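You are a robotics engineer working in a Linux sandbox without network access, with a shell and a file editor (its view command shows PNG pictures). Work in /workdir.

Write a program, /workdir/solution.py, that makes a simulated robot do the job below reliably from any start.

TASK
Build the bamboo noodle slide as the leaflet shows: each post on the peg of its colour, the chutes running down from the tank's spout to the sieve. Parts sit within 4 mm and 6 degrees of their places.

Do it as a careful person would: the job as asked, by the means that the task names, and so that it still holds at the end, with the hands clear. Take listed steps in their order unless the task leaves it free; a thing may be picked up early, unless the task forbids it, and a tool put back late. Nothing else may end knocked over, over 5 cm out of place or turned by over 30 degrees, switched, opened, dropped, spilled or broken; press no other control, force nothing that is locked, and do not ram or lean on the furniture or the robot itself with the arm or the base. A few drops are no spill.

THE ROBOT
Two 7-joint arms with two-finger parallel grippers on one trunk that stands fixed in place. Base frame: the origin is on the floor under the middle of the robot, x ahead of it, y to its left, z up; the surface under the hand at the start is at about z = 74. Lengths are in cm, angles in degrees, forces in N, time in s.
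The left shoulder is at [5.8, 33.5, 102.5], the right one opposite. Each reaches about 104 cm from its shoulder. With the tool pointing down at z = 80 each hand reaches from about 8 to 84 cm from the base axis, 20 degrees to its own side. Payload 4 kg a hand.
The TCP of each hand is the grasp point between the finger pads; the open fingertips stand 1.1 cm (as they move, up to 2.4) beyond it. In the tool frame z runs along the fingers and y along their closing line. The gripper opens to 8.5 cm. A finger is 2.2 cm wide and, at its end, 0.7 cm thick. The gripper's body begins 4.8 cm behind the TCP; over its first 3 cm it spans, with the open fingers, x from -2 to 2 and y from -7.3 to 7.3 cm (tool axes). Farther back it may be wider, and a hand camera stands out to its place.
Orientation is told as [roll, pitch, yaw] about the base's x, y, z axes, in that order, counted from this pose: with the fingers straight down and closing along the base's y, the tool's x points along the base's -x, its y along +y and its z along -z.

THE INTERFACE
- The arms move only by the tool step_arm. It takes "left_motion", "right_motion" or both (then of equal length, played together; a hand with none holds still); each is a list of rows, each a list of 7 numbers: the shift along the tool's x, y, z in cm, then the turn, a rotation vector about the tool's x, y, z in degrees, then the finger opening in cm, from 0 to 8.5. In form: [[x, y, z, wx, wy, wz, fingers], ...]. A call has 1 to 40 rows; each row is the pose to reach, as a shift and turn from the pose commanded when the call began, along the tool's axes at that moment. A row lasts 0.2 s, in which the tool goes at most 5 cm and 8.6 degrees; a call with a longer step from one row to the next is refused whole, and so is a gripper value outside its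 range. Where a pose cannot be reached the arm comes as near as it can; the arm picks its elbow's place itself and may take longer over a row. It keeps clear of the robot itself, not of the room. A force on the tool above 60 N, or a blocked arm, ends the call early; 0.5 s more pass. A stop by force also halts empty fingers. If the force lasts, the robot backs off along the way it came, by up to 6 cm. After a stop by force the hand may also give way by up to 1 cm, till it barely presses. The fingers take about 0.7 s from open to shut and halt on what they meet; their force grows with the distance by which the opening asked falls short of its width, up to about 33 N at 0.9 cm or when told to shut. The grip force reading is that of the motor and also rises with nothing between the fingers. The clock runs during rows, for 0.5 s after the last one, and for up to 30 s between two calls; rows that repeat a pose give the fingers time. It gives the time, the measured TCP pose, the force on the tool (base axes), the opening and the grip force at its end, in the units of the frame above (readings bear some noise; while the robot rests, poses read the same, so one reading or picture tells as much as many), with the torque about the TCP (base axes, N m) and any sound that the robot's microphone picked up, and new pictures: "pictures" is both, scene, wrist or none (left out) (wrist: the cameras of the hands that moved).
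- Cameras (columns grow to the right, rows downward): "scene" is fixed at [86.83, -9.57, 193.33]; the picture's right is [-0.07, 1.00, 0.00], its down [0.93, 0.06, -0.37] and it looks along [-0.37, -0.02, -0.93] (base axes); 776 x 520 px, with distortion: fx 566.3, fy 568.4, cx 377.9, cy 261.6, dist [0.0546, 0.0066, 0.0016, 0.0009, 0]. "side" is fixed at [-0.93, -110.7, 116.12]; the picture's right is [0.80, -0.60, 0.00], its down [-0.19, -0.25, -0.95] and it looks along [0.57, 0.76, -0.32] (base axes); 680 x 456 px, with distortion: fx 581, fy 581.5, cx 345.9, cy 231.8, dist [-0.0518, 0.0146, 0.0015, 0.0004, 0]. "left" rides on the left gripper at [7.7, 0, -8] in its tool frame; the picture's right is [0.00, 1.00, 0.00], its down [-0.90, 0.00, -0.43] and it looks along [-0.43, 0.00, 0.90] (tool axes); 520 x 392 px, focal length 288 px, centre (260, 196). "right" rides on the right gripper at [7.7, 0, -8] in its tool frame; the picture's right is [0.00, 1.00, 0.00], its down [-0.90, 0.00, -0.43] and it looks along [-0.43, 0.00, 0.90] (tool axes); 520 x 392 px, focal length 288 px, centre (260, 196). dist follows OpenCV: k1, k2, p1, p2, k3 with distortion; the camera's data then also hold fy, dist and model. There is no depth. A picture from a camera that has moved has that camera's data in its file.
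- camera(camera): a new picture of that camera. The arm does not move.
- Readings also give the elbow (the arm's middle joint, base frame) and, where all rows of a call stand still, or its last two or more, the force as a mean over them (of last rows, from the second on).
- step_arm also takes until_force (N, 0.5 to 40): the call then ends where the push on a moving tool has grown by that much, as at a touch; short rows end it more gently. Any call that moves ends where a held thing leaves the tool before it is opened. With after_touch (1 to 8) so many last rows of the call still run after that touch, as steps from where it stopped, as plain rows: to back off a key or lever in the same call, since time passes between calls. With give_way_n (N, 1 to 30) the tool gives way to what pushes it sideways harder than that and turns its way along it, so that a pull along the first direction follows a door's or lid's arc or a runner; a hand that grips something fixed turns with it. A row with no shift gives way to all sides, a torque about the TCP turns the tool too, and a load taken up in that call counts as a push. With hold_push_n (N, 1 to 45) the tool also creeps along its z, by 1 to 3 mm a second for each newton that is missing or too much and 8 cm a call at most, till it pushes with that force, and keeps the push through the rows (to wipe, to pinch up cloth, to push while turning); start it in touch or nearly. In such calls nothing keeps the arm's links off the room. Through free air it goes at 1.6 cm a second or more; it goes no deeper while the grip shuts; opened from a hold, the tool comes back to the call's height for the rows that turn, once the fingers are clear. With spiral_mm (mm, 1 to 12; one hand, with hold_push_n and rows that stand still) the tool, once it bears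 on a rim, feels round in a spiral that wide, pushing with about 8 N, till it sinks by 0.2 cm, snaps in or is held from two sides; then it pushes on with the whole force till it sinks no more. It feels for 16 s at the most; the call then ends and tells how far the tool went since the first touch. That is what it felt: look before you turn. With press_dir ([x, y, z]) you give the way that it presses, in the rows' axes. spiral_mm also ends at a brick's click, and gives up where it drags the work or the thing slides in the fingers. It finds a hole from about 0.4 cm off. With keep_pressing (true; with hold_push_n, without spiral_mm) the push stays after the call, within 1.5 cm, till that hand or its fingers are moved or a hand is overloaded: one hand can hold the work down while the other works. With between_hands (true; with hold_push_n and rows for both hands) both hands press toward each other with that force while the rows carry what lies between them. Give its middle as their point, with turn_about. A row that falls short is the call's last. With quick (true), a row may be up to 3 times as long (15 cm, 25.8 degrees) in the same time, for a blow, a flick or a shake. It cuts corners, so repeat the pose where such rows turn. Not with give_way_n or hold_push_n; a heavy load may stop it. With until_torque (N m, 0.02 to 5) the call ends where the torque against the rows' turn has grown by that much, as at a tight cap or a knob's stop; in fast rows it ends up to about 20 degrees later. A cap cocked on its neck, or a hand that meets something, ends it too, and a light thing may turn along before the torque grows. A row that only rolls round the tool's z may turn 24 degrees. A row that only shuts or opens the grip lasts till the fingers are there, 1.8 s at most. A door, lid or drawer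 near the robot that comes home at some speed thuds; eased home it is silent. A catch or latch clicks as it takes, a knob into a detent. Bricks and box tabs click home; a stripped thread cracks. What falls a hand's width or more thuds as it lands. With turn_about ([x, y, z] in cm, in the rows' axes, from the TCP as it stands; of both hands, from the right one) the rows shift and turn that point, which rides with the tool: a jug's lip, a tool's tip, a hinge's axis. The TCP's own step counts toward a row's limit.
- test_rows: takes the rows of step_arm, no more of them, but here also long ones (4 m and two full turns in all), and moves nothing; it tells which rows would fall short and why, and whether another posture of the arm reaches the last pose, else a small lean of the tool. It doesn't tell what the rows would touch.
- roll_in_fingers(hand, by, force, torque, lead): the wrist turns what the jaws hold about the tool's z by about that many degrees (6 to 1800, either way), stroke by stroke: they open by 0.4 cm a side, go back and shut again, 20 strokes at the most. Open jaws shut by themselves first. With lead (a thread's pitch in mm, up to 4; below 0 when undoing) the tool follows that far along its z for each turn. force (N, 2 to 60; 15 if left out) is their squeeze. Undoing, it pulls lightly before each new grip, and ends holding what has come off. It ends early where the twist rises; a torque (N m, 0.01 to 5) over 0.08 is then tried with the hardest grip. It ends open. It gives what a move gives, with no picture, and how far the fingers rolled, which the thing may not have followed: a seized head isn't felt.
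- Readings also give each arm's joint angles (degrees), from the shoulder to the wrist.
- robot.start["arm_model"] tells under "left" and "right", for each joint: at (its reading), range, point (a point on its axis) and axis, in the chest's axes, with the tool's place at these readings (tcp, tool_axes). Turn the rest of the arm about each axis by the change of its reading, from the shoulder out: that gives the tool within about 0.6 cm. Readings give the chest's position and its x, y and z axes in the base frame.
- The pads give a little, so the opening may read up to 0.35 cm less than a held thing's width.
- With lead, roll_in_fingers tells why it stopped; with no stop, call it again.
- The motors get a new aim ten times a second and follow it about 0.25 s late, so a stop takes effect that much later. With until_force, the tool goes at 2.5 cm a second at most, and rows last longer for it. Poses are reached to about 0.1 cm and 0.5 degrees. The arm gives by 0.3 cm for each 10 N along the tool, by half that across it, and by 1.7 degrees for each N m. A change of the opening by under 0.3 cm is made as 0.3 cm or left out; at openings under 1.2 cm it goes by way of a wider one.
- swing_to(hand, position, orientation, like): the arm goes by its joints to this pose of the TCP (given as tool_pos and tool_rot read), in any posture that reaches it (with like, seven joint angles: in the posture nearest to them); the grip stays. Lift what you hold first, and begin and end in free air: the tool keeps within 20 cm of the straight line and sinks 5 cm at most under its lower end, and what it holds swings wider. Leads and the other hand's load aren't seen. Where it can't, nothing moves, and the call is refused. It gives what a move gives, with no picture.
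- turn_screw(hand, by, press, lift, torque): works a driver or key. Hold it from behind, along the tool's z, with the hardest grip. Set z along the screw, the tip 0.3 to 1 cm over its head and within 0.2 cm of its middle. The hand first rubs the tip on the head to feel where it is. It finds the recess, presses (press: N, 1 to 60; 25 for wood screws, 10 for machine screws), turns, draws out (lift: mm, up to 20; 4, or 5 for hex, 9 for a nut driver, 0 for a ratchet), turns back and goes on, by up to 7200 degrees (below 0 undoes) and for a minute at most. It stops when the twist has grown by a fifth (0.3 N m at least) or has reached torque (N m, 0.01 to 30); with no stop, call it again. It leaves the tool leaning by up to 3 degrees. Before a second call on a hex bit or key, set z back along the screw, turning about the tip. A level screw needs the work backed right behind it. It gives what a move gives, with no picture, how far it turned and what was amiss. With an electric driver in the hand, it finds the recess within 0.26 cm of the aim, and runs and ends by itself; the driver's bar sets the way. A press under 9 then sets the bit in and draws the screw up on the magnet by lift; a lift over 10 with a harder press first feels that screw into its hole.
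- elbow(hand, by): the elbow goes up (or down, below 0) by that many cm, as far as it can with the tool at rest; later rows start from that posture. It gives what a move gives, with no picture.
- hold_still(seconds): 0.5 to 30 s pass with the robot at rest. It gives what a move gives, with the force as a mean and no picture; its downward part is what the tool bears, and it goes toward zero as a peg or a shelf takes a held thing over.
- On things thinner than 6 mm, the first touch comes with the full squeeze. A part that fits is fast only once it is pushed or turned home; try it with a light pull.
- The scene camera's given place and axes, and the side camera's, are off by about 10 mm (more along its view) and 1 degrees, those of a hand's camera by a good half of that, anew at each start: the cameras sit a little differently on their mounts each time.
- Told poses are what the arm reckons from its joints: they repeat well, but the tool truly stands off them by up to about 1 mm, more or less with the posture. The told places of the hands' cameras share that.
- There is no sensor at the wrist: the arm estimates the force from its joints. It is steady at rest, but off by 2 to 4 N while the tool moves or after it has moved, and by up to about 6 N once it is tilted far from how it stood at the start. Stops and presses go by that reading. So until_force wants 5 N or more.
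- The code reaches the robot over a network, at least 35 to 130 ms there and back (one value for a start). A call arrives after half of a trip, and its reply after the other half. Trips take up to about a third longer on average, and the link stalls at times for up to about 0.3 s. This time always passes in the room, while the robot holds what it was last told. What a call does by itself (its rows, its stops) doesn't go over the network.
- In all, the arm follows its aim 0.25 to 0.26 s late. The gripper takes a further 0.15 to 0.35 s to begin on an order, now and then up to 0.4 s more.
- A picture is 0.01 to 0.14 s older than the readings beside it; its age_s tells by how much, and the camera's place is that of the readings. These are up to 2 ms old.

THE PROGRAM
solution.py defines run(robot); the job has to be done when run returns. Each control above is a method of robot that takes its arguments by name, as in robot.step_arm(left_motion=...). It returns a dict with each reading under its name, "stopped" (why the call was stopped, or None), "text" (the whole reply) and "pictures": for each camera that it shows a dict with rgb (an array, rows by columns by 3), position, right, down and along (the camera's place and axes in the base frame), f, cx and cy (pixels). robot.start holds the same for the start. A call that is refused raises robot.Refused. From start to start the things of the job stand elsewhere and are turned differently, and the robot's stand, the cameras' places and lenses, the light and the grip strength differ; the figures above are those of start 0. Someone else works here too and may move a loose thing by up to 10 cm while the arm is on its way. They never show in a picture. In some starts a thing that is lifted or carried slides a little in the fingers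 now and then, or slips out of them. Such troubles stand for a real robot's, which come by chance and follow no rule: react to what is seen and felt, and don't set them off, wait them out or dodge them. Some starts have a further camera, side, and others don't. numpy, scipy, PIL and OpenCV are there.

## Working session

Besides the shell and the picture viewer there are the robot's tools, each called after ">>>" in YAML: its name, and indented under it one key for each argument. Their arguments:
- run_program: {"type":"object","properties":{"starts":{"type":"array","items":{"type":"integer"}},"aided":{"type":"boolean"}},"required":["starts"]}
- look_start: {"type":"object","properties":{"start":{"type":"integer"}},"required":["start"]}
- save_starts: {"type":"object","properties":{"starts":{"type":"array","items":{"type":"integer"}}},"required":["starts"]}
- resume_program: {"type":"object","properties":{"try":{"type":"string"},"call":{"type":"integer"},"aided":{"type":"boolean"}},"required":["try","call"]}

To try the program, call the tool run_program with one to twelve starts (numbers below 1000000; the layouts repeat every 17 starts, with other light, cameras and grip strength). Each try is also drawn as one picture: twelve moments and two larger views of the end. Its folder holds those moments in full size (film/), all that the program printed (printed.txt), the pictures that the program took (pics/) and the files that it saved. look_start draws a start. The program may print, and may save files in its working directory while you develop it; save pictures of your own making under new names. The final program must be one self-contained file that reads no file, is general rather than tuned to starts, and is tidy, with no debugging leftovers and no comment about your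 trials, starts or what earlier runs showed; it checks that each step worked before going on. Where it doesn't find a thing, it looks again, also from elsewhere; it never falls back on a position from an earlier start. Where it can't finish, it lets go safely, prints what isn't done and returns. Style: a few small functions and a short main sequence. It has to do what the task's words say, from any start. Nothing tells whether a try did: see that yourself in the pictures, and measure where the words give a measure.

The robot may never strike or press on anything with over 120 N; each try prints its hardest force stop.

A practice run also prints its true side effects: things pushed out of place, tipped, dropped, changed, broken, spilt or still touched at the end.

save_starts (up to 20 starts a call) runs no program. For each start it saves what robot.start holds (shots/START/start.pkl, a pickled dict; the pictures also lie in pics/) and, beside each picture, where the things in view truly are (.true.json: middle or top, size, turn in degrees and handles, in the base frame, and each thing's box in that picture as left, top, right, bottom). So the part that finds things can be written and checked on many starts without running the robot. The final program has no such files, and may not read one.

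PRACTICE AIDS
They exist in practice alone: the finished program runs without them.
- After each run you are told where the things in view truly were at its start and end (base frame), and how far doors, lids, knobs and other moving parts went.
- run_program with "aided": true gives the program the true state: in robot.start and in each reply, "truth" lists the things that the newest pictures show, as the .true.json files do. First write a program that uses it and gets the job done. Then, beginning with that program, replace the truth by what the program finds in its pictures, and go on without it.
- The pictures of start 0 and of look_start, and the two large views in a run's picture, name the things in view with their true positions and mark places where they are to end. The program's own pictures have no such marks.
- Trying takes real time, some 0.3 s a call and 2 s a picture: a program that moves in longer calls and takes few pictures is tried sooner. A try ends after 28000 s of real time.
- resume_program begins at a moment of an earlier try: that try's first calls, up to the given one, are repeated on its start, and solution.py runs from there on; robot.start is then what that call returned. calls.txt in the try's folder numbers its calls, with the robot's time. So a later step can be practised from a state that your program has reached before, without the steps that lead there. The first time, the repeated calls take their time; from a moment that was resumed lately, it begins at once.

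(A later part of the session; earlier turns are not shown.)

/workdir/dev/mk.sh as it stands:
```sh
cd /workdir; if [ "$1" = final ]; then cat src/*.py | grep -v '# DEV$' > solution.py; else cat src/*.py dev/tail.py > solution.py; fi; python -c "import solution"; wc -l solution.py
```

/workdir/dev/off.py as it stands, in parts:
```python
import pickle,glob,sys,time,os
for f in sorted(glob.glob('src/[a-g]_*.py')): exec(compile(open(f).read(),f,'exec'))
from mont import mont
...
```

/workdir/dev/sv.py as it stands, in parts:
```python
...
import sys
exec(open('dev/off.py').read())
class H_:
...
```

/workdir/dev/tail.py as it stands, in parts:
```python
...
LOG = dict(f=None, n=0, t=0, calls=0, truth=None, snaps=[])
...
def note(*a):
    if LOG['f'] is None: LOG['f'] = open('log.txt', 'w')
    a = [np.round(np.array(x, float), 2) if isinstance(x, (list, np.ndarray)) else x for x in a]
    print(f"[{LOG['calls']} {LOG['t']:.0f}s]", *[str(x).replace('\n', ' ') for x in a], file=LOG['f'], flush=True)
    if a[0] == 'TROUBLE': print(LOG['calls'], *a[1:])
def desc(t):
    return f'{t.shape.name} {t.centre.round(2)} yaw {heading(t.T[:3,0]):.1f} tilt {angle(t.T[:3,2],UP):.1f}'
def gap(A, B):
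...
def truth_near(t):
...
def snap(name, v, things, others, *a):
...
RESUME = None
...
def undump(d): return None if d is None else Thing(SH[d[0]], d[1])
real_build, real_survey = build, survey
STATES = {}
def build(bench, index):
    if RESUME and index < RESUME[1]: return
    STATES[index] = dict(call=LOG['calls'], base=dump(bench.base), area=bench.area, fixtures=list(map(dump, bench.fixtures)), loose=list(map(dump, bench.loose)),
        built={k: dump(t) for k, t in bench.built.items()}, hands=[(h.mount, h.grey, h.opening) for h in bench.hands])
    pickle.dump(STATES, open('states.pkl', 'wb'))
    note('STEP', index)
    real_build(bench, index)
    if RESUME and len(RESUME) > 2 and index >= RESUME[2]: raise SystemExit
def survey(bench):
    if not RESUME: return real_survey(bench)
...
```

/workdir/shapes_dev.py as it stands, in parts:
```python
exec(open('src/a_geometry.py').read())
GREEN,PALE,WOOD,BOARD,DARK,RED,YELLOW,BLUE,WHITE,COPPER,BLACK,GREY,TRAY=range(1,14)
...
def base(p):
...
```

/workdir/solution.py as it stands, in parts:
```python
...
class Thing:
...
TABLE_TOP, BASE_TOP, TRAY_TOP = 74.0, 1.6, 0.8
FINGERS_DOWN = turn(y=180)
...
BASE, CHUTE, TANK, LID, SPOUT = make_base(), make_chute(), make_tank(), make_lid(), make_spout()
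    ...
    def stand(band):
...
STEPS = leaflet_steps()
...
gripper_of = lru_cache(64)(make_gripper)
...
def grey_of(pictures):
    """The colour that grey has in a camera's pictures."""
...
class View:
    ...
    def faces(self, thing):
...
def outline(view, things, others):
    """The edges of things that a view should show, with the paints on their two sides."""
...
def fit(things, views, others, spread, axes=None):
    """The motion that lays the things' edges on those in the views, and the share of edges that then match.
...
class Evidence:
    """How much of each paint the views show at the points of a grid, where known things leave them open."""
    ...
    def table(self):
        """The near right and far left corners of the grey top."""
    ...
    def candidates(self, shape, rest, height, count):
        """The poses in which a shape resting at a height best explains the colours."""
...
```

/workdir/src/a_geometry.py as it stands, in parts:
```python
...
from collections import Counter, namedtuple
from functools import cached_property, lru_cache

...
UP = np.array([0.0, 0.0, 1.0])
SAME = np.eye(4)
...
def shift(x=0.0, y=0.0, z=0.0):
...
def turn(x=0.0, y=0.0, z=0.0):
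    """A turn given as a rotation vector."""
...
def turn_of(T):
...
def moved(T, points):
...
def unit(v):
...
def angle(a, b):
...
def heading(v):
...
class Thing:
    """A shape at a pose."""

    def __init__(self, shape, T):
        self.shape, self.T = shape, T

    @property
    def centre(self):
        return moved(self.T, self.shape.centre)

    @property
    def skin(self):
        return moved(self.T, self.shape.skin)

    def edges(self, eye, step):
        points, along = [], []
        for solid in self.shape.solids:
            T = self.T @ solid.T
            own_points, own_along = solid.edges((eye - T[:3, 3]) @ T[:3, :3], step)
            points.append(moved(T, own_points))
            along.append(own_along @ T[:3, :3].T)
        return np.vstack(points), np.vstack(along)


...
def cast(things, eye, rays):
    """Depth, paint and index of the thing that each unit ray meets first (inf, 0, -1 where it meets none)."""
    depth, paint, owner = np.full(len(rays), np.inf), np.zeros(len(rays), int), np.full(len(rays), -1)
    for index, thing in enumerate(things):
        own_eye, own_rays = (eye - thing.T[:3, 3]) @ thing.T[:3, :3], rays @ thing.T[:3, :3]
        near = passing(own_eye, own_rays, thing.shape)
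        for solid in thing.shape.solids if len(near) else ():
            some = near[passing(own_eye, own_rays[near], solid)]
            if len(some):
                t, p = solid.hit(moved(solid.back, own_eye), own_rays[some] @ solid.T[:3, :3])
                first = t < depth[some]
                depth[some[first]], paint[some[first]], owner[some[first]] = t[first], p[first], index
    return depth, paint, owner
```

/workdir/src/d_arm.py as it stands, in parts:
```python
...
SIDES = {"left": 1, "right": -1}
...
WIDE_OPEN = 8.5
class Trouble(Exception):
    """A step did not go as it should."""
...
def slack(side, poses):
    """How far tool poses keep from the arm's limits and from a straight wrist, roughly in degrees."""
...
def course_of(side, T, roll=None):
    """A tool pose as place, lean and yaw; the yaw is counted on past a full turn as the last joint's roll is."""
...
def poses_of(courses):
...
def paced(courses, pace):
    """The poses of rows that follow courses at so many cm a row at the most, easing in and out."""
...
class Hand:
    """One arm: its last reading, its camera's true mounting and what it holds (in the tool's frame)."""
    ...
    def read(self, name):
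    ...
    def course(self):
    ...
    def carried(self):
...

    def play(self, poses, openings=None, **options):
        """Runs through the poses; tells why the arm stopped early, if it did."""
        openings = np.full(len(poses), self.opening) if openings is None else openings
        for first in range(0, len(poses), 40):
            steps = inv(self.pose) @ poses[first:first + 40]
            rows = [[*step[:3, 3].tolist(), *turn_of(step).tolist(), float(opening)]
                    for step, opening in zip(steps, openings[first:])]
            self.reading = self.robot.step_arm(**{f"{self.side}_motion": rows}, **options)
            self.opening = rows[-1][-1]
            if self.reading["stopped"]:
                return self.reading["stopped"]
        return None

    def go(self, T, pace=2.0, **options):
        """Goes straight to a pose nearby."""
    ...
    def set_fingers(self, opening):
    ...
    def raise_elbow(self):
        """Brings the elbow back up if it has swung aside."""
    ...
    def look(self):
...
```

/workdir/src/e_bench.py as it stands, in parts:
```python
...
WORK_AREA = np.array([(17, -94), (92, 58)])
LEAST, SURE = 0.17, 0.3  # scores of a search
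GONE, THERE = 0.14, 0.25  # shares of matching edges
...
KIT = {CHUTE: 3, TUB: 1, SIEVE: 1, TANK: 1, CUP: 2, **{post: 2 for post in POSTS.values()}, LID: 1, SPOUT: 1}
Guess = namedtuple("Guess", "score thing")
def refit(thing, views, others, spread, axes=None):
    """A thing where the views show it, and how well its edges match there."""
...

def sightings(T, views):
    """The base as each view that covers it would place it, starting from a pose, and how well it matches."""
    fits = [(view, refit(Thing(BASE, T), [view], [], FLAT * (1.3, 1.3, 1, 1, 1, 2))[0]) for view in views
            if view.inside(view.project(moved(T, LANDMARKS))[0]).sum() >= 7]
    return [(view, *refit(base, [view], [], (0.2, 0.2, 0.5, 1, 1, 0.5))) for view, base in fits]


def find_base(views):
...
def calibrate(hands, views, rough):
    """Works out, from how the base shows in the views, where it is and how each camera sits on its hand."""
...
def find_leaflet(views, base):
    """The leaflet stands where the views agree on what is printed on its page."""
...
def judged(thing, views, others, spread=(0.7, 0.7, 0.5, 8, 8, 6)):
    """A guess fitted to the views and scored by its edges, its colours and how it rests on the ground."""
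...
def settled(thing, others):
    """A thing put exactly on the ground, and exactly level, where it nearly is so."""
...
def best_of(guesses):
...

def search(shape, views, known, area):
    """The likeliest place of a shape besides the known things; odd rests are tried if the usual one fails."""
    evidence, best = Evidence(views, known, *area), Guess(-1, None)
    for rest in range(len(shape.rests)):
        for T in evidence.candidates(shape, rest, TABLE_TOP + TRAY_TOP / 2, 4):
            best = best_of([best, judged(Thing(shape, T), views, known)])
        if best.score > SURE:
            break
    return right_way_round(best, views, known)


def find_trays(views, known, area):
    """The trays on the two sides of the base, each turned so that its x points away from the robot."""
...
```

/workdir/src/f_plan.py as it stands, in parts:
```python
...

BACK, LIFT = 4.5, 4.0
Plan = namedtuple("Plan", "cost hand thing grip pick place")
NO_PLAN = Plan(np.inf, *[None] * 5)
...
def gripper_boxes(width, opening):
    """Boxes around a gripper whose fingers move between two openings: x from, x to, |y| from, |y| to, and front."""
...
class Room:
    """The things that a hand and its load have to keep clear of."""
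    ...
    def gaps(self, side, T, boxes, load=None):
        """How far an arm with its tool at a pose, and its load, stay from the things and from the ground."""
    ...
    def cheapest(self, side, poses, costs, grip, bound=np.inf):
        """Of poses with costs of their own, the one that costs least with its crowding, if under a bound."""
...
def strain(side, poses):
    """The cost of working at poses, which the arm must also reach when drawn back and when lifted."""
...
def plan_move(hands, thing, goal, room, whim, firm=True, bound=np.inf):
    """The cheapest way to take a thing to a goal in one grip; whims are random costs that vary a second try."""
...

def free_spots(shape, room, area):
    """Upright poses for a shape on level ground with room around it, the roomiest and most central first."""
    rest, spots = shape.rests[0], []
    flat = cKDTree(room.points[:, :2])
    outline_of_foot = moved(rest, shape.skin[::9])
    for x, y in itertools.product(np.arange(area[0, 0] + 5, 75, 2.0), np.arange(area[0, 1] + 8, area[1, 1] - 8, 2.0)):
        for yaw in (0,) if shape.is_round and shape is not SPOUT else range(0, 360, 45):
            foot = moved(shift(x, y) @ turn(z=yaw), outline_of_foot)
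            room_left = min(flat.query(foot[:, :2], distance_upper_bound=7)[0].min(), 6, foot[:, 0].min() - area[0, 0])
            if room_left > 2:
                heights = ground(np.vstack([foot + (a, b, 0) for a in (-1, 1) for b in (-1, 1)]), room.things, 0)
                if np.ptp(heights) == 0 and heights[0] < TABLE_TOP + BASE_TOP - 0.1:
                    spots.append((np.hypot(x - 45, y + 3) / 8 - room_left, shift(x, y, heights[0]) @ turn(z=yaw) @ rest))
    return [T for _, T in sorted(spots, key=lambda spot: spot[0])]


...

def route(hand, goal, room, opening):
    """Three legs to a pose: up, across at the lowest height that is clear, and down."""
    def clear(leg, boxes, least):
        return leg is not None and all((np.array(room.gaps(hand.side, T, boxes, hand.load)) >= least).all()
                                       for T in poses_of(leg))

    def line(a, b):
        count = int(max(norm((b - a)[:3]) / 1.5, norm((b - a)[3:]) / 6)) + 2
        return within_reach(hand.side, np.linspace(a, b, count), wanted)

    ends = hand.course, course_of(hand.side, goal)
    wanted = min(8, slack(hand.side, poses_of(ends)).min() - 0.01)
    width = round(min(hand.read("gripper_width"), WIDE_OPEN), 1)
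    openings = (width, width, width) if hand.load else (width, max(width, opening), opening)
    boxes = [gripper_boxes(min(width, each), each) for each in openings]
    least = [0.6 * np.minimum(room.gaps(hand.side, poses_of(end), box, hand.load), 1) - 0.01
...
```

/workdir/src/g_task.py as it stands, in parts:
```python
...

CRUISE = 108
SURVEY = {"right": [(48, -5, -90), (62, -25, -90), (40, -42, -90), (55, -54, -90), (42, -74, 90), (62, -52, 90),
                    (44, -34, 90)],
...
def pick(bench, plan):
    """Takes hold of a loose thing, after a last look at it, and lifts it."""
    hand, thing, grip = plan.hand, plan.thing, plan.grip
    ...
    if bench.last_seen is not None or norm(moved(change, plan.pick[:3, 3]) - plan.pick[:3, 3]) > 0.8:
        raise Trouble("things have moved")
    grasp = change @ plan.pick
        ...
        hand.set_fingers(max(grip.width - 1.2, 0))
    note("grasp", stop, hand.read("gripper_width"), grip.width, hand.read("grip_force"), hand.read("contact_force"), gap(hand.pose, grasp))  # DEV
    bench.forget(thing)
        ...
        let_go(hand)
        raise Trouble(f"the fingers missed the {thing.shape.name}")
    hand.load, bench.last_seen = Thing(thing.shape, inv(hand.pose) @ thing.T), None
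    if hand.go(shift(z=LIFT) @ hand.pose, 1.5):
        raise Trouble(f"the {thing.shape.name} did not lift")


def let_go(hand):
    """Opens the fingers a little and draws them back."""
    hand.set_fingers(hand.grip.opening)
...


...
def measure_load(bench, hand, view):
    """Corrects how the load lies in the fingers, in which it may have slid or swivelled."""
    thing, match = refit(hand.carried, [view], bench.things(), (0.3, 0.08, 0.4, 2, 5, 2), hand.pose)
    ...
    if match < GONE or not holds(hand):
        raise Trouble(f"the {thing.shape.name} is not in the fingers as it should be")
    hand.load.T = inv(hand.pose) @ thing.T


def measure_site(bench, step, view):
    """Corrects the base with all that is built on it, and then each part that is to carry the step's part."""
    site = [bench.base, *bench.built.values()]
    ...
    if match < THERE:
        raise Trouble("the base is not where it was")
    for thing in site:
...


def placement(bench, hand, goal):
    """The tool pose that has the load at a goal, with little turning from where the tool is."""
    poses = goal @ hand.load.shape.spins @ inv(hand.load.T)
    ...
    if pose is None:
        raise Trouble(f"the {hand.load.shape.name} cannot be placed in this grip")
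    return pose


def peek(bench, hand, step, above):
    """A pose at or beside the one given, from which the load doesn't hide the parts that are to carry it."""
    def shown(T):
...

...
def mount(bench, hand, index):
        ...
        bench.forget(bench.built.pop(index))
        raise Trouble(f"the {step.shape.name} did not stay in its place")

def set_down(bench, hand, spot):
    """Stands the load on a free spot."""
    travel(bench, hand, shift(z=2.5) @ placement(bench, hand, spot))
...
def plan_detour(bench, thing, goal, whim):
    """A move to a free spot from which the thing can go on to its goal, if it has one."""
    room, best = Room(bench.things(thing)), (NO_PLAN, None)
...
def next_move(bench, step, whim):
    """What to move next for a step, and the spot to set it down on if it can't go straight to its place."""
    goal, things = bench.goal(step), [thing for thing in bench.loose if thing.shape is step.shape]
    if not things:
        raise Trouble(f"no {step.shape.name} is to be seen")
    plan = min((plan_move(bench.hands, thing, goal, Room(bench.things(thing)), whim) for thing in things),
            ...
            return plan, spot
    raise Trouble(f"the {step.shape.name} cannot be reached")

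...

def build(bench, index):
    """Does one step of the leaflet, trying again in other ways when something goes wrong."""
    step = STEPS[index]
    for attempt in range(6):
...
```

```bash
cd /workdir; cat > src/g_look.py <<'EOF'


# ---------------------------------------------------------------- moving about and looking

CRUISE = 108
SURVEY = {"right": [(48, -5, -90), (62, -25, -90), (40, -42, -90), (55, -54, -90), (42, -74, 90), (62, -52, 90),
                    (44, -34, 90)],
          "left": [(62, 24, 90), (42, 12, 90), (55, -5, 90), (44, 4, -90), (60, 20, -90), (42, 36, -90)]}
CAMERA = np.array([7.7, 0, -8])
CAMERA_SLANT = 25.6


def sits_at(thing, goal):
    """Whether a thing is within the task's tolerance of a pose."""
    off, shape = inv(goal) @ thing.T, thing.shape
    turned = min(angle((off @ spin)[:3, 2], UP) for spin in shape.spins) if shape.is_round else norm(turn_of(off))
    return norm(moved(off, shape.centre) - shape.centre) < 0.4 and turned < 6


class Bench:
    """The hands, and what is known to stand where; lost things keep the pose in which they were last seen."""

    def __init__(self, robot):
        self.hands = [Hand(robot, side) for side in SURVEY]
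        self.base, self.area, self.random = None, WORK_AREA, np.random.default_rng(0)
        self.fixtures, self.loose, self.lost, self.built = [], [], [], {}

    def things(self, *without):
        everything = (self.base, *self.fixtures, *self.built.values(), *self.loose)
        return [thing for thing in everything if thing not in without]

    def room(self, *without):
        return Room(self.things(*without) + self.lost)

    def missing(self):
        held = [hand.load for hand in self.hands if hand.load]
        return list((Counter(KIT) - Counter(thing.shape for thing in self.things() + held)).elements())

    def to_do(self):
        return [index for index in range(len(STEPS)) if index not in self.built]

    def add(self, thing):
        """Notes a thing as built if it sits in a free place of its kind, and else as loose."""
        for index in self.to_do():
            step = STEPS[index]
            if step.shape is thing.shape and all(k in self.built for k, _ in step.anchors):
                if sits_at(thing, self.goal(step)):
                    self.built[index] = thing
                    return
        self.loose.append(settled(thing, self.things()))

    def remove(self, thing):
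        self.loose = [other for other in self.loose if other is not thing]
        self.built = {index: other for index, other in self.built.items() if other is not thing}

    def lose(self, thing):
        self.remove(thing)
        self.lost.append(thing)

    def goal(self, step):
        """Where a step's part belongs, given where the parts that carry it really stand."""
        goal = self.base.T @ step.T
        if not step.anchors:
            return goal
        meant = np.array([moved(self.base.T @ STEPS[k].T, point) for k, point in step.anchors])
        found = np.array([moved(self.built[k].T, point) for k, point in step.anchors])
        yaw = heading(found[-1] - found[0]) - heading(meant[-1] - meant[0])
        return shift(*found.mean(0)[:2]) @ turn(z=yaw) @ shift(*-meant.mean(0)[:2]) @ goal


def viewpoint(place, yaw, off):
    """The tool pose that has the camera at a place, looking so many degrees off straight down."""
    return shift(*place) @ turn(z=yaw) @ turn(y=CAMERA_SLANT - off) @ FINGERS_DOWN @ shift(*-CAMERA)


def travel(bench, hand, goal, opening=WIDE_OPEN):
    """Goes to a pose, clear of everything known, and sets an empty hand's opening on the way."""
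    opening = hand.opening if hand.load else opening
    legs = route(hand, goal, bench.room(), opening) if bench.base else high_route(hand, goal)
    up, *onward = (paced(leg, pace) for leg, pace in zip(legs, (3.5, 4.6, 3)))
    stop = hand.play(np.vstack([up, *onward]), [hand.opening] * len(up) + [opening] * sum(map(len, onward)))
    note("travel", hand.side, goal[:3, 3], stop, gap(hand.pose, goal), hand.read("joint angles"))  # DEV
    if stop or norm(hand.pose[:3, 3] - goal[:3, 3]) > 0.8:
        raise Trouble(f"the {hand.side} hand was stopped on its way")
    hand.raise_elbow()


def park(bench, hand):
    """Takes a hand out of the way, high at its own side."""
    goal = poses_of([42, 62 * SIDES[hand.side], CRUISE, 0, 0, 180])
    if norm(hand.pose[:3, 3] - goal[:3, 3]) > 2:
        travel(bench, hand, goal)


def make_way(bench, hand):
    for other in bench.hands:
        if other is not hand:
            park(bench, other)


def sweep(bench, scatter=0):
    """Views of the whole table, from places scattered by so much."""
    views = []
    for hand in bench.hands:
        make_way(bench, hand)
        for x, y, yaw in SURVEY[hand.side]:
            aside = shift(*bench.random.uniform(-scatter, scatter, 2))
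            travel(bench, hand, aside @ viewpoint((x, y, CRUISE + 9), yaw, 12))
            views.append(hand.look())
    return views


def vantage_points(hand, target, room, height):
    """The poses from which a hand's camera can look down on a point from a height above it."""
    poses = np.array([viewpoint(target + height * (UP - np.tan(np.radians(off)) * turn(z=yaw)[:3, 0]), yaw, off)
                      for off in (22, 38) for yaw in range(0, 360, 20)])
    poses = poses[slack(hand.side, poses) > 12]
    return [T for T in poses if min(room.gaps(hand.side, T, gripper_boxes(0, WIDE_OPEN))) > 2.5]


def look_around(bench, target, count, hands, height=29):
    """Views of a point from sides far apart, by whichever of the hands has most choice."""
    def novelty(T):
        return min([angle(T[:3, 0], other[:3, 0]) for other in chosen], default=0) + 40 * bench.random.random()

    choices = {hand: vantage_points(hand, target, bench.room(), height) for hand in hands}
    hand, chosen, views = max(hands, key=lambda hand: len(choices[hand])), [], []
    for _ in choices[hand][:count]:
        chosen.append(max(choices[hand], key=novelty))
    make_way(bench, hand)
    for T in sorted(chosen, key=lambda T: abs(course_of(hand.side, T)[5] - hand.course[5])):
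        travel(bench, hand, T)
        views.append(hand.look())
    return views


def shows(views, thing, others):
    """Whether enough of a thing's edges lie open to the views to judge it by."""
    return sum(len(outline(view, [thing], others).points) for view in views if view.faces(thing)) > 40


def recheck(bench, views, things):
    """Counts those of the things as lost that the views should show but don't."""
    for thing in list(things):
        others = bench.things(thing)
        if shows(views, thing, others):
            match = refit(thing, views, others, (0.2, 0.2, 0.15, 2, 2, 2))[1]
            if match < GONE:
                note("gone", round(match, 2), desc(thing))  # DEV
                snap("gone", views[0], [thing], others)  # DEV
                bench.lose(thing)


def find_missing(bench, views, area, least):
    for shape in bench.missing():
        hints = [thing for thing in bench.lost if thing.shape is shape]
        score, thing = search(shape, views, bench.things(), area, hints)
        note("search", round(score, 2), desc(thing), truth_near(thing))  # DEV
        if score > least:
            bench.add(thing)


def survey(bench):
    """Finds the base, calibrates the cameras on it and finds everything else."""
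    views = sweep(bench)
    for hand in bench.hands:
        hand.grey = grey_of([view.raw for view in views if view.hand is hand])
    bench.base = find_base(views)
    bench.fixtures = [find_leaflet(views, bench.base)]
    for hand in bench.hands[::-1]:
        views += look_around(bench, bench.base.centre, 2, [hand])
    bench.base = calibrate(bench.hands, views, bench.base)
    bench.fixtures = [find_leaflet(views, bench.base)]
    bench.area = Evidence(views, [bench.base], *WORK_AREA).table()
    bench.fixtures += find_trays(views, bench.things(), bench.area)
    note("base", desc(bench.base), bench.area.ravel(), *map(desc, bench.fixtures))  # DEV
    find_missing(bench, views, bench.area, LEAST)


def look_for_missing(bench):
    """Looks for what is missing, first near where it was last seen and then all over the table."""
    if bench.lost:
        low, high = bench.area
        middle = np.clip(bench.lost[0].centre[:2], low + 3, high - 3)
        views = look_around(bench, np.r_[middle, TABLE_TOP + 2], 3, bench.hands)
        recheck(bench, views, [*bench.loose, *bench.built.values()])
        find_missing(bench, views, np.clip([middle - 20, middle + 20], low, high), SURE)
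    if bench.missing():
        views = sweep(bench, scatter=4)
        recheck(bench, views, [*bench.loose, *bench.built.values()])
        find_missing(bench, views, bench.area, LEAST)
    bench.lost = []
EOF
cat > src/h_task.py <<'EOF'


# ---------------------------------------------------------------- handling

TOUCH, PRESS = 6, 12
SLIPS = [shift(z=down) @ turn(y=swivel) for down in (0, 1.2) for swivel in (0, -18, 18)]
HOPS = [(0, 0), (0, 0), *[(0.22, yaw) for yaw in (0, 180, 60, 240, 120, 300)]]


def pick(bench, plan):
    """Takes hold of a loose thing, after a last look at it, and lifts it."""
    hand, thing, grip = plan.hand, plan.thing, plan.grip
    make_way(bench, hand)
    travel(bench, hand, plan.pick @ shift(z=-BACK), grip.opening)
    view, others = hand.look(), bench.things(thing)
    guesses = [thing.T @ other for other in (SAME, *thing.shape.lookalikes)]
    seen, match = track(thing, view, others, (0.2, 0.2, 0.05, 1, 1, 1.5), guesses, (0.7, 0.7, 0.2, 4, 4, 6))
    seen = settled(seen, others)
    snap("measure", view, [seen], others, round(match, 2), gap(thing.T, seen.T))  # DEV
    grasp, thing.T = seen.T @ inv(thing.T) @ plan.pick, seen.T
    if match < THERE:
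        bench.lose(thing)
    recheck(bench, [view], bench.loose)
    if bench.lost or norm(grasp[:3, 3] - plan.pick[:3, 3]) > 0.8 or norm(turn_of(inv(grasp) @ plan.pick)) > 15:
        raise Trouble("things have moved")
    stop = hand.play(np.array([grasp @ shift(z=z) for z in np.linspace(-BACK, 0, 10)]), until_force=8)
    if not stop:
        hand.set_fingers(max(grip.width - 1.2, 0))
    note("grasp", stop, hand.read("gripper_width"), grip.width, hand.read("grip_force"), gap(hand.pose, grasp))  # DEV
    hand.grip = grip
    if stop or not hand.holds:
        let_go(hand)
        bench.lose(thing)
        raise Trouble(f"the fingers missed the {thing.shape.name}")
    bench.remove(thing)
    hand.load = Thing(thing.shape, inv(hand.pose) @ thing.T)
    if hand.go(shift(z=LIFT) @ hand.pose, 1.5):
        raise Trouble(f"the {thing.shape.name} did not lift")


def let_go(hand):
    """Opens the fingers a little and draws them back."""
    hand.set_fingers(hand.grip.opening)
    hand.load = None
    hand.go(hand.pose @ shift(z=-BACK), 1.2)


def measure_load(bench, hand, view):
    """Corrects how the load lies in the fingers, in which it may have slid or swivelled."""
    guesses = [hand.pose @ slip @ hand.load.T for slip in SLIPS]
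    thing, match = track(hand.carried, view, bench.things(), (0.1, 0.15, 0.08, 0.3, 1.2, 0.6),
                         guesses, (0.6, 0.15, 0.6, 0.5, 8, 0.8), hand.pose)
    snap("load", view, [thing], bench.things(), round(match, 2), gap(SAME, inv(hand.pose) @ thing.T @ inv(hand.load.T)), hand.read("gripper_width"))  # DEV
    if match < GONE or not hand.holds:
        raise Trouble(f"the {thing.shape.name} is not in the fingers as it should be")
    hand.load.T = inv(hand.pose) @ thing.T


def measure_site(bench, step, view):
    """Corrects the base with all that is built on it, and then each part that is to carry the step's part."""
    site, load = [bench.base, *bench.built.values()], view.hand.carried
    axes = shift(*bench.goal(step)[:3, 3])
    change, match = fit(site, [view], bench.things(*site) + [load], (0.2, 0.2, 0.04, 0.003, 0.003, 0.2), axes)
    snap("site", view, [Thing(t.shape, change @ t.T) for t in site], bench.things(*site) + [load], round(match, 2), gap(axes, change @ axes))  # DEV
    if match < THERE:
        raise Trouble("the base is not where it was")
    for thing in site:
        thing.T = change @ thing.T
    for thing in [bench.built[k] for k in dict(step.anchors)]:
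        others = bench.things(thing) + [load]
        fitted, match = refit(thing, [view], others, (0.1, 0.1, 0.02, 0.05, 0.05, 1), thing.T)
        snap("support", view, [fitted], others, round(match, 2), gap(thing.T, fitted.T))  # DEV
        if match > THERE:
            thing.T = fitted.T
        elif match < GONE and shows([view], thing, others):
            bench.lose(thing)
            raise Trouble(f"the {thing.shape.name} is not where it was")


def placement(bench, hand, goal):
    """The tool pose that has the load at a goal, with little turning from where the tool is."""
    poses = goal @ hand.load.shape.spins @ inv(hand.load.T)
    turning = np.array([abs(course_of(hand.side, T)[5] - hand.course[5]) for T in poses]) / 300
    pose = bench.room().cheapest(hand.side, poses, strain(hand.side, poses) + turning, hand.grip)[1]
    if pose is None:
        raise Trouble(f"the {hand.load.shape.name} cannot be placed in this grip")
    return pose


def peek(bench, hand, step, above):
    """A pose at or beside the one given, from which the load doesn't hide the parts that are to carry it."""
    def shown(T):
        eye, ahead = moved(T, CAMERA), moved(inv(T), marks) - CAMERA
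        blockers = [Thing(hand.load.shape, T @ hand.load.T), Thing(gripper_of(hand.grip.width), T)]
        inside = np.abs(np.degrees(np.arctan2(-ahead[:, 0], ahead[:, 2])) - CAMERA_SLANT) < 32
        return np.mean(inside & (cast(blockers, eye, unit(marks - eye))[0] > norm(marks - eye, axis=1)))

    if not step.anchors:
        return above
    marks = np.array([moved(bench.built[k].T, point) + (x, y, 0.3)
                      for k, point in step.anchors for x in (-1.2, 1.2) for y in (-1.2, 1.2)])
    room, boxes = bench.room(), gripper_boxes(hand.grip.width, hand.grip.width)
    poses = [shift(*turn(z=yaw)[:3, 0] * far) @ above for far in (2.5, 4.5, 6.5, 8) for yaw in range(0, 360, 30)]
    poses = [T for T in poses if slack(hand.side, T) > 6 and min(room.gaps(hand.side, T, boxes, hand.load)) > 1.3]
    return max([above, *poses], key=lambda T: shown(T) - 0.02 * norm(T[:3, 3] - above[:3, 3]))


def lower_home(hand, place):
    """Lowers the load till it bears, and presses if it catches; tells whether it went all the way."""
    def short():
        return hand.pose[2, 3] - place[2, 3]

    stop = hand.go(shift(z=-0.5) @ place, 0.4, until_force=TOUCH)
    note("touch", bool(stop), round(short(), 2), hand.read("contact_force"), gap(place, hand.pose))  # DEV
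    if short() > 0.15:
        hand.play([hand.pose] * 4, hold_push_n=PRESS, press_dir=(-UP @ hand.pose[:3, :3]).tolist())
        note("press", round(short(), 2), hand.read("contact_force"), gap(place, hand.pose))  # DEV
    return short() < 0.3 and hand.holds


def slide_home(bench, hand, place, way, step):
    """Slides the load sideways into a part that would lean rather than resist; tells whether it went in."""
    carrier = bench.built[step.anchors[0][0]]
    for short in (step.depth / 2, -0.2):
        hand.go(shift(*-way * short) @ place, 0.3, until_force=TOUCH)
        guesses = [shift(*way * lean) @ carrier.T for lean in (0.5, 1)]
        view = hand.look()
        pushed, match = track(carrier, view, bench.things(carrier) + [hand.carried], (0.15, 0.15, 0.03, 0.5, 0.5, 1),
                              guesses, (0.3, 0.3, 0.05, 2, 2, 2))
        gave = (pushed.centre - carrier.centre + place[:3, 3] - hand.pose[:3, 3]) @ way - short
        snap("slide", view, [pushed, hand.carried], bench.things(carrier), round(match, 2), round(gave, 2), hand.read("contact_force"), gap(place, hand.pose))  # DEV
        if gave > 0.45:
            return False
    return hand.holds


def insert(bench, hand, step, hop):
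    """Measures the load and its place and tries once to bring it home, off the aim by a hop (length and heading)."""
    way = bench.base.T[:3, :3] @ step.way
    upright, hover = abs(way[2]) > 0.5, shift(*-way * (step.depth + 0.8))
    travel(bench, hand, peek(bench, hand, step, shift(z=1.5) @ hover @ placement(bench, hand, bench.goal(step))))
    view = hand.look()
    measure_load(bench, hand, view)
    measure_site(bench, step, view)
    aside = hop[0] * turn(*way * hop[1])[:3, :3] @ bench.base.T[:3, 1]
    place = shift(*aside) @ hand.pose_for(bench.goal(step))
    if hand.go(shift(z=0.7) @ hover @ place) or (not upright and hand.go(hover @ place)):
        raise Trouble(f"the {step.shape.name} was stopped on its way")
    if lower_home(hand, place) if upright else slide_home(bench, hand, place, way, step):
        return True
    note("MISS", hop)  # DEV
    hand.go(hover @ place, 1.0)
    return False


def mount(bench, hand, index):
    """Puts the load in its place, lets go and checks that it sits there."""
    step = STEPS[index]
    if not any(insert(bench, hand, step, hop) for hop in HOPS):
        raise Trouble(f"the {step.shape.name} does not go home")
    thing = Thing(step.shape, hand.pose_for(bench.goal(step)) @ hand.load.T)
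    let_go(hand)
    view = hand.look()
    seen, match = track(thing, view, bench.things(), (0.12, 0.12, 0.05, 0.1, 0.1, 1), [thing.T], (0.5, 0.5, 0.5, 4, 4, 3))
    snap("placed", view, [seen], bench.things(), round(match, 2), gap(thing.T, seen.T))  # DEV
    if match > THERE:
        bench.add(seen)
    else:
        bench.lose(thing)
    if index not in bench.built:
        raise Trouble(f"the {step.shape.name} did not stay in its place")


def set_down(bench, hand, spot):
    """Stands the load on a free spot."""
    travel(bench, hand, shift(z=2.5) @ placement(bench, hand, spot))
    measure_load(bench, hand, hand.look())
    place = hand.pose_for(spot)
    if hand.go(shift(z=1) @ place):
        raise Trouble(f"the {hand.load.shape.name} was stopped on its way")
    hand.go(shift(z=-0.8) @ place, 0.4, until_force=TOUCH)
    bench.add(hand.carried)
    let_go(hand)


def put_away(bench, hand):
    """Sets the load down on the first free spot that its grip allows, upright or lying."""
    shape, room = hand.load.shape, bench.room()
    for rest in shape.rests:
        for spot in free_spots(shape, rest, room, bench.area)[:200]:
            poses = spot @ shape.spins @ inv(hand.load.T)
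            if room.cheapest(hand.side, poses, strain(hand.side, poses), hand.grip, 12)[1] is not None:
                return set_down(bench, hand, spot)
    raise Trouble(f"there is no room to set the {shape.name} down")


# ---------------------------------------------------------------- the job

ATTEMPTS = 8


def plan_detour(bench, thing, goal, whim):
    """A move to a free spot from which the thing can go on to its goal, if it has one."""
    room, best = bench.room(thing), (NO_PLAN, None)
    for spot in free_spots(thing.shape, thing.shape.rests[0], bench.room(), bench.area)[:120:5]:
        first = plan_move(bench.hands, thing, spot, room, whim, firm=False, bound=best[0].cost)
        if first.hand and goal is not None:
            onward = plan_move(bench.hands, Thing(thing.shape, spot), goal, room, whim, bound=best[0].cost - first.cost)
            first = first._replace(cost=first.cost + onward.cost)
        if first.cost < best[0].cost:
            best = first._replace(cost=first.cost - 1), spot
    return best


def next_move(bench, step, whim):
    """What to move next for a step, and the spot to set it down on if it can't go straight to its place."""
    goal, things = bench.goal(step), [thing for thing in bench.loose if thing.shape is step.shape]
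    if not things:
        raise Trouble(f"no {step.shape.name} is to be seen")
    plan = min((plan_move(bench.hands, thing, goal, bench.room(thing), whim) for thing in things),
               key=lambda plan: plan.cost)
    if plan.hand:
        return plan, None
    plan, spot = min((plan_detour(bench, thing, goal, whim) for thing in things), key=lambda pair: pair[0].cost)
    if plan.hand:
        return plan, spot
    places = [thing.centre for thing in things] + [goal[:3, 3]]
    neighbours = sorted((thing for thing in bench.loose if thing not in things),
                        key=lambda thing: cKDTree(thing.skin).query(places)[0].min())
    for thing in neighbours[:3]:
        plan, spot = plan_detour(bench, thing, None, whim)
        if plan.hand:
            return plan, spot
    raise Trouble(f"the {step.shape.name} cannot be reached")


def empty_hands(bench):
    """Sets down what is still held after some trouble; a load that is gone counts as lost below the hand."""
    for hand in bench.hands:
        if hand.load and hand.holds:
            put_away(bench, hand)
        elif hand.load:
            bench.lose(Thing(hand.load.shape, shift(*hand.carried.centre[:2], TABLE_TOP) @ hand.load.shape.rests[0]))
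            hand.load = None


def advance(bench, attempt):
    """Makes one move toward the first step of the leaflet that isn't done; later attempts vary the grip."""
    empty_hands(bench)
    if bench.lost or STEPS[bench.to_do()[0]].shape in bench.missing():
        look_for_missing(bench)
    for index in bench.to_do()[:1]:
        plan, spot = next_move(bench, STEPS[index], lambda count: bench.random.uniform(0, attempt, count))
        note("plan", index, plan.hand.side, round(plan.cost, 1), desc(plan.thing), course_of(plan.hand.side, plan.pick), course_of(plan.hand.side, plan.place), spot is not None)  # DEV
        pick(bench, plan)
        if spot is None:
            mount(bench, plan.hand, index)
        else:
            set_down(bench, plan.hand, spot)


def inspect(bench):
    """Looks at the finished slide from all round; parts that are not in their places are no longer built."""
    views = look_around(bench, bench.base.centre + 8 * UP, 4, bench.hands, height=32)
    recheck(bench, views, bench.built.values())


def build(bench, refused):
    """Works through the leaflet, and tries each step again when something goes wrong."""
    attempts = Counter()
    while bench.to_do():
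        index = bench.to_do()[0]
        if attempts[index] == ATTEMPTS:
            raise Trouble(f"the {STEPS[index].shape.name} could not be put in its place")
        checkpoint(bench, index)  # DEV
        try:
            advance(bench, attempts[index])
            if not bench.to_do():
                inspect(bench)
        except (Trouble, refused) as trouble:
            note("TROUBLE", index, trouble)  # DEV
            print(f"Trying again: {trouble}.")
        attempts[index] += 1


def withdraw(bench, refused):
    """Sets down whatever is held and takes both hands away."""
    for action in (empty_hands, *(partial(park, hand=hand) for hand in bench.hands)):
        try:
            action(bench)
        except (Trouble, refused) as trouble:
            print(f"While withdrawing: {trouble}.")


def run(robot):
    bench = Bench(robot)
    try:
        survey(bench)
        build(bench, robot.Refused)
    except (Trouble, robot.Refused) as trouble:
        print(f"Stopped: {trouble}.")
    withdraw(bench, robot.Refused)
    left = ", ".join(STEPS[index].shape.name for index in bench.to_do())
    print(f"Not in place: {left}." if left else "The slide is built.")
EOF
rm src/g_task.py
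python - <<'EOF'
def edit(p,*pairs):
    s=open(p).read()
    for a,b in pairs:
        assert a in s,(p,a)
        s=s.replace(a,b)
    open(p,'w').write(s)
edit('src/a_geometry.py',("cached_property, lru_cache","cached_property, lru_cache, partial"),("        depth[some[first]], paint[some[first]], owner[some[first]] = t[first], p[first], index\n    return depth, paint, owner\n\n","        depth[some[first]], paint[some[first]], owner[some[first]] = t[first], p[first], index\n    return depth, paint, owner\n"))
edit('src/d_arm.py',("""    def play(self,""","""    @property
    def holds(self):
        return abs(self.read("gripper_width") - self.grip.width + 0.05) < 0.5

    def pose_for(self, goal):
        \"\"\"The tool pose that has the load at a goal and is turned least from the present one.\"\"\"
        return min(goal @ self.load.shape.spins @ inv(self.load.T), key=lambda T: norm(turn_of(inv(self.pose) @ T)))

    def play(self,"""))
edit('src/e_bench.py',('''def sightings(''','''def track(thing, view, others, spread, guesses, wider, axes=None):
    """A thing fitted close to its pose, unless it matches clearly better near one of the guessed poses."""
    near = refit(thing, [view], others, spread, axes)
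    rough = [refit(Thing(thing.shape, T), [view], others, wider, axes) for T in guesses]
    far = refit(max(rough, key=lambda pair: pair[1])[0], [view], others, spread, axes)
    return far if far[1] > 1.12 * near[1] + 0.02 else near


def sightings('''),
('''def search(shape, views, known, area):
    """The likeliest place of a shape besides the known things; odd rests are tried if the usual one fails."""
    evidence, best = Evidence(views, known, *area), Guess(-1, None)
    for rest in range(len(shape.rests)):
        for T in evidence.candidates(shape, rest, TABLE_TOP + TRAY_TOP / 2, 4):
            best = best_of([best, judged(Thing(shape, T), views, known)])
        if best.score > SURE:
            break
''','''def search(shape, views, known, area, hints=()):
    """The likeliest place of a shape besides the known things; odd rests are tried if the usual one fails."""
    evidence = Evidence(views, known, *area)
    best = best_of([Guess(-1, None), *(judged(hint, views, known) for hint in hints)])
    heights = (TRAY_TOP / 2, BASE_TOP) if hints else (TRAY_TOP / 2,)
    for rest in range(len(shape.rests)):
        for height in heights:
            guesses = evidence.candidates(shape, rest, TABLE_TOP + height, 4)
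            best = best_of([best, *(judged(Thing(shape, T), views, known) for T in guesses)])
        if best.score > SURE:
            break
'''))
edit('src/f_plan.py',('''def free_spots(shape, room, area):
    """Upright poses for a shape on level ground with room around it, the roomiest and most central first."""
    rest, spots = shape.rests[0], []
    flat = cKDTree(room.points[:, :2])
''','''def free_spots(shape, rest, room, area):
    """Poses for a resting shape on level ground with room around it, the roomiest and most central first."""
    flat, spots = cKDTree(room.points[:, :2]), []
'''),("(0,) if shape.is_round and shape is not SPOUT else","(0,) if shape.is_round and abs(rest[2, 2]) > 0.99 else"),
('''def route(hand''','''def high_route(hand, goal):
    """Three legs to a high pose that keep above anything that may stand on the table."""
    start, end = hand.course, course_of(hand.side, goal)
    raised = np.r_[start[:2], max(start[2], CRUISE - 2), start[3:]]
    return [start, raised], [raised, end], [end, end]


def route(hand'''),("BACK, LIFT = 4.5, 4.0","BACK, LIFT, CRUISE = 4.5, 4.0, 108"))
edit('src/g_look.py',("CRUISE = 108\n",""))
edit('dev/off.py',("src/[a-g]_*.py","src/[a-h]_*.py"))
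edit('dev/tail.py',("real_build, real_survey = build, survey","real_survey = survey"),
("""def build(bench, index):
    if RESUME and index < RESUME[1]: return
    STATES[index]""","""def checkpoint(bench, index):
    if RESUME and len(RESUME) > 2 and index > RESUME[2]: raise SystemExit
    if index in STATES: return
    STATES[index]"""),("""    real_build(bench, index)
    if RESUME and len(RESUME) > 2 and index >= RESUME[2]: raise SystemExit
""",""),("    if a[0] == 'TROUBLE': print(LOG['calls'], *a[1:])\n",""))
EOF
sh dev/mk.sh; python -m pyflakes solution.py 2>&1 | head
```

```text
1706 solution.py
python3.13: No module named pyflakes
```

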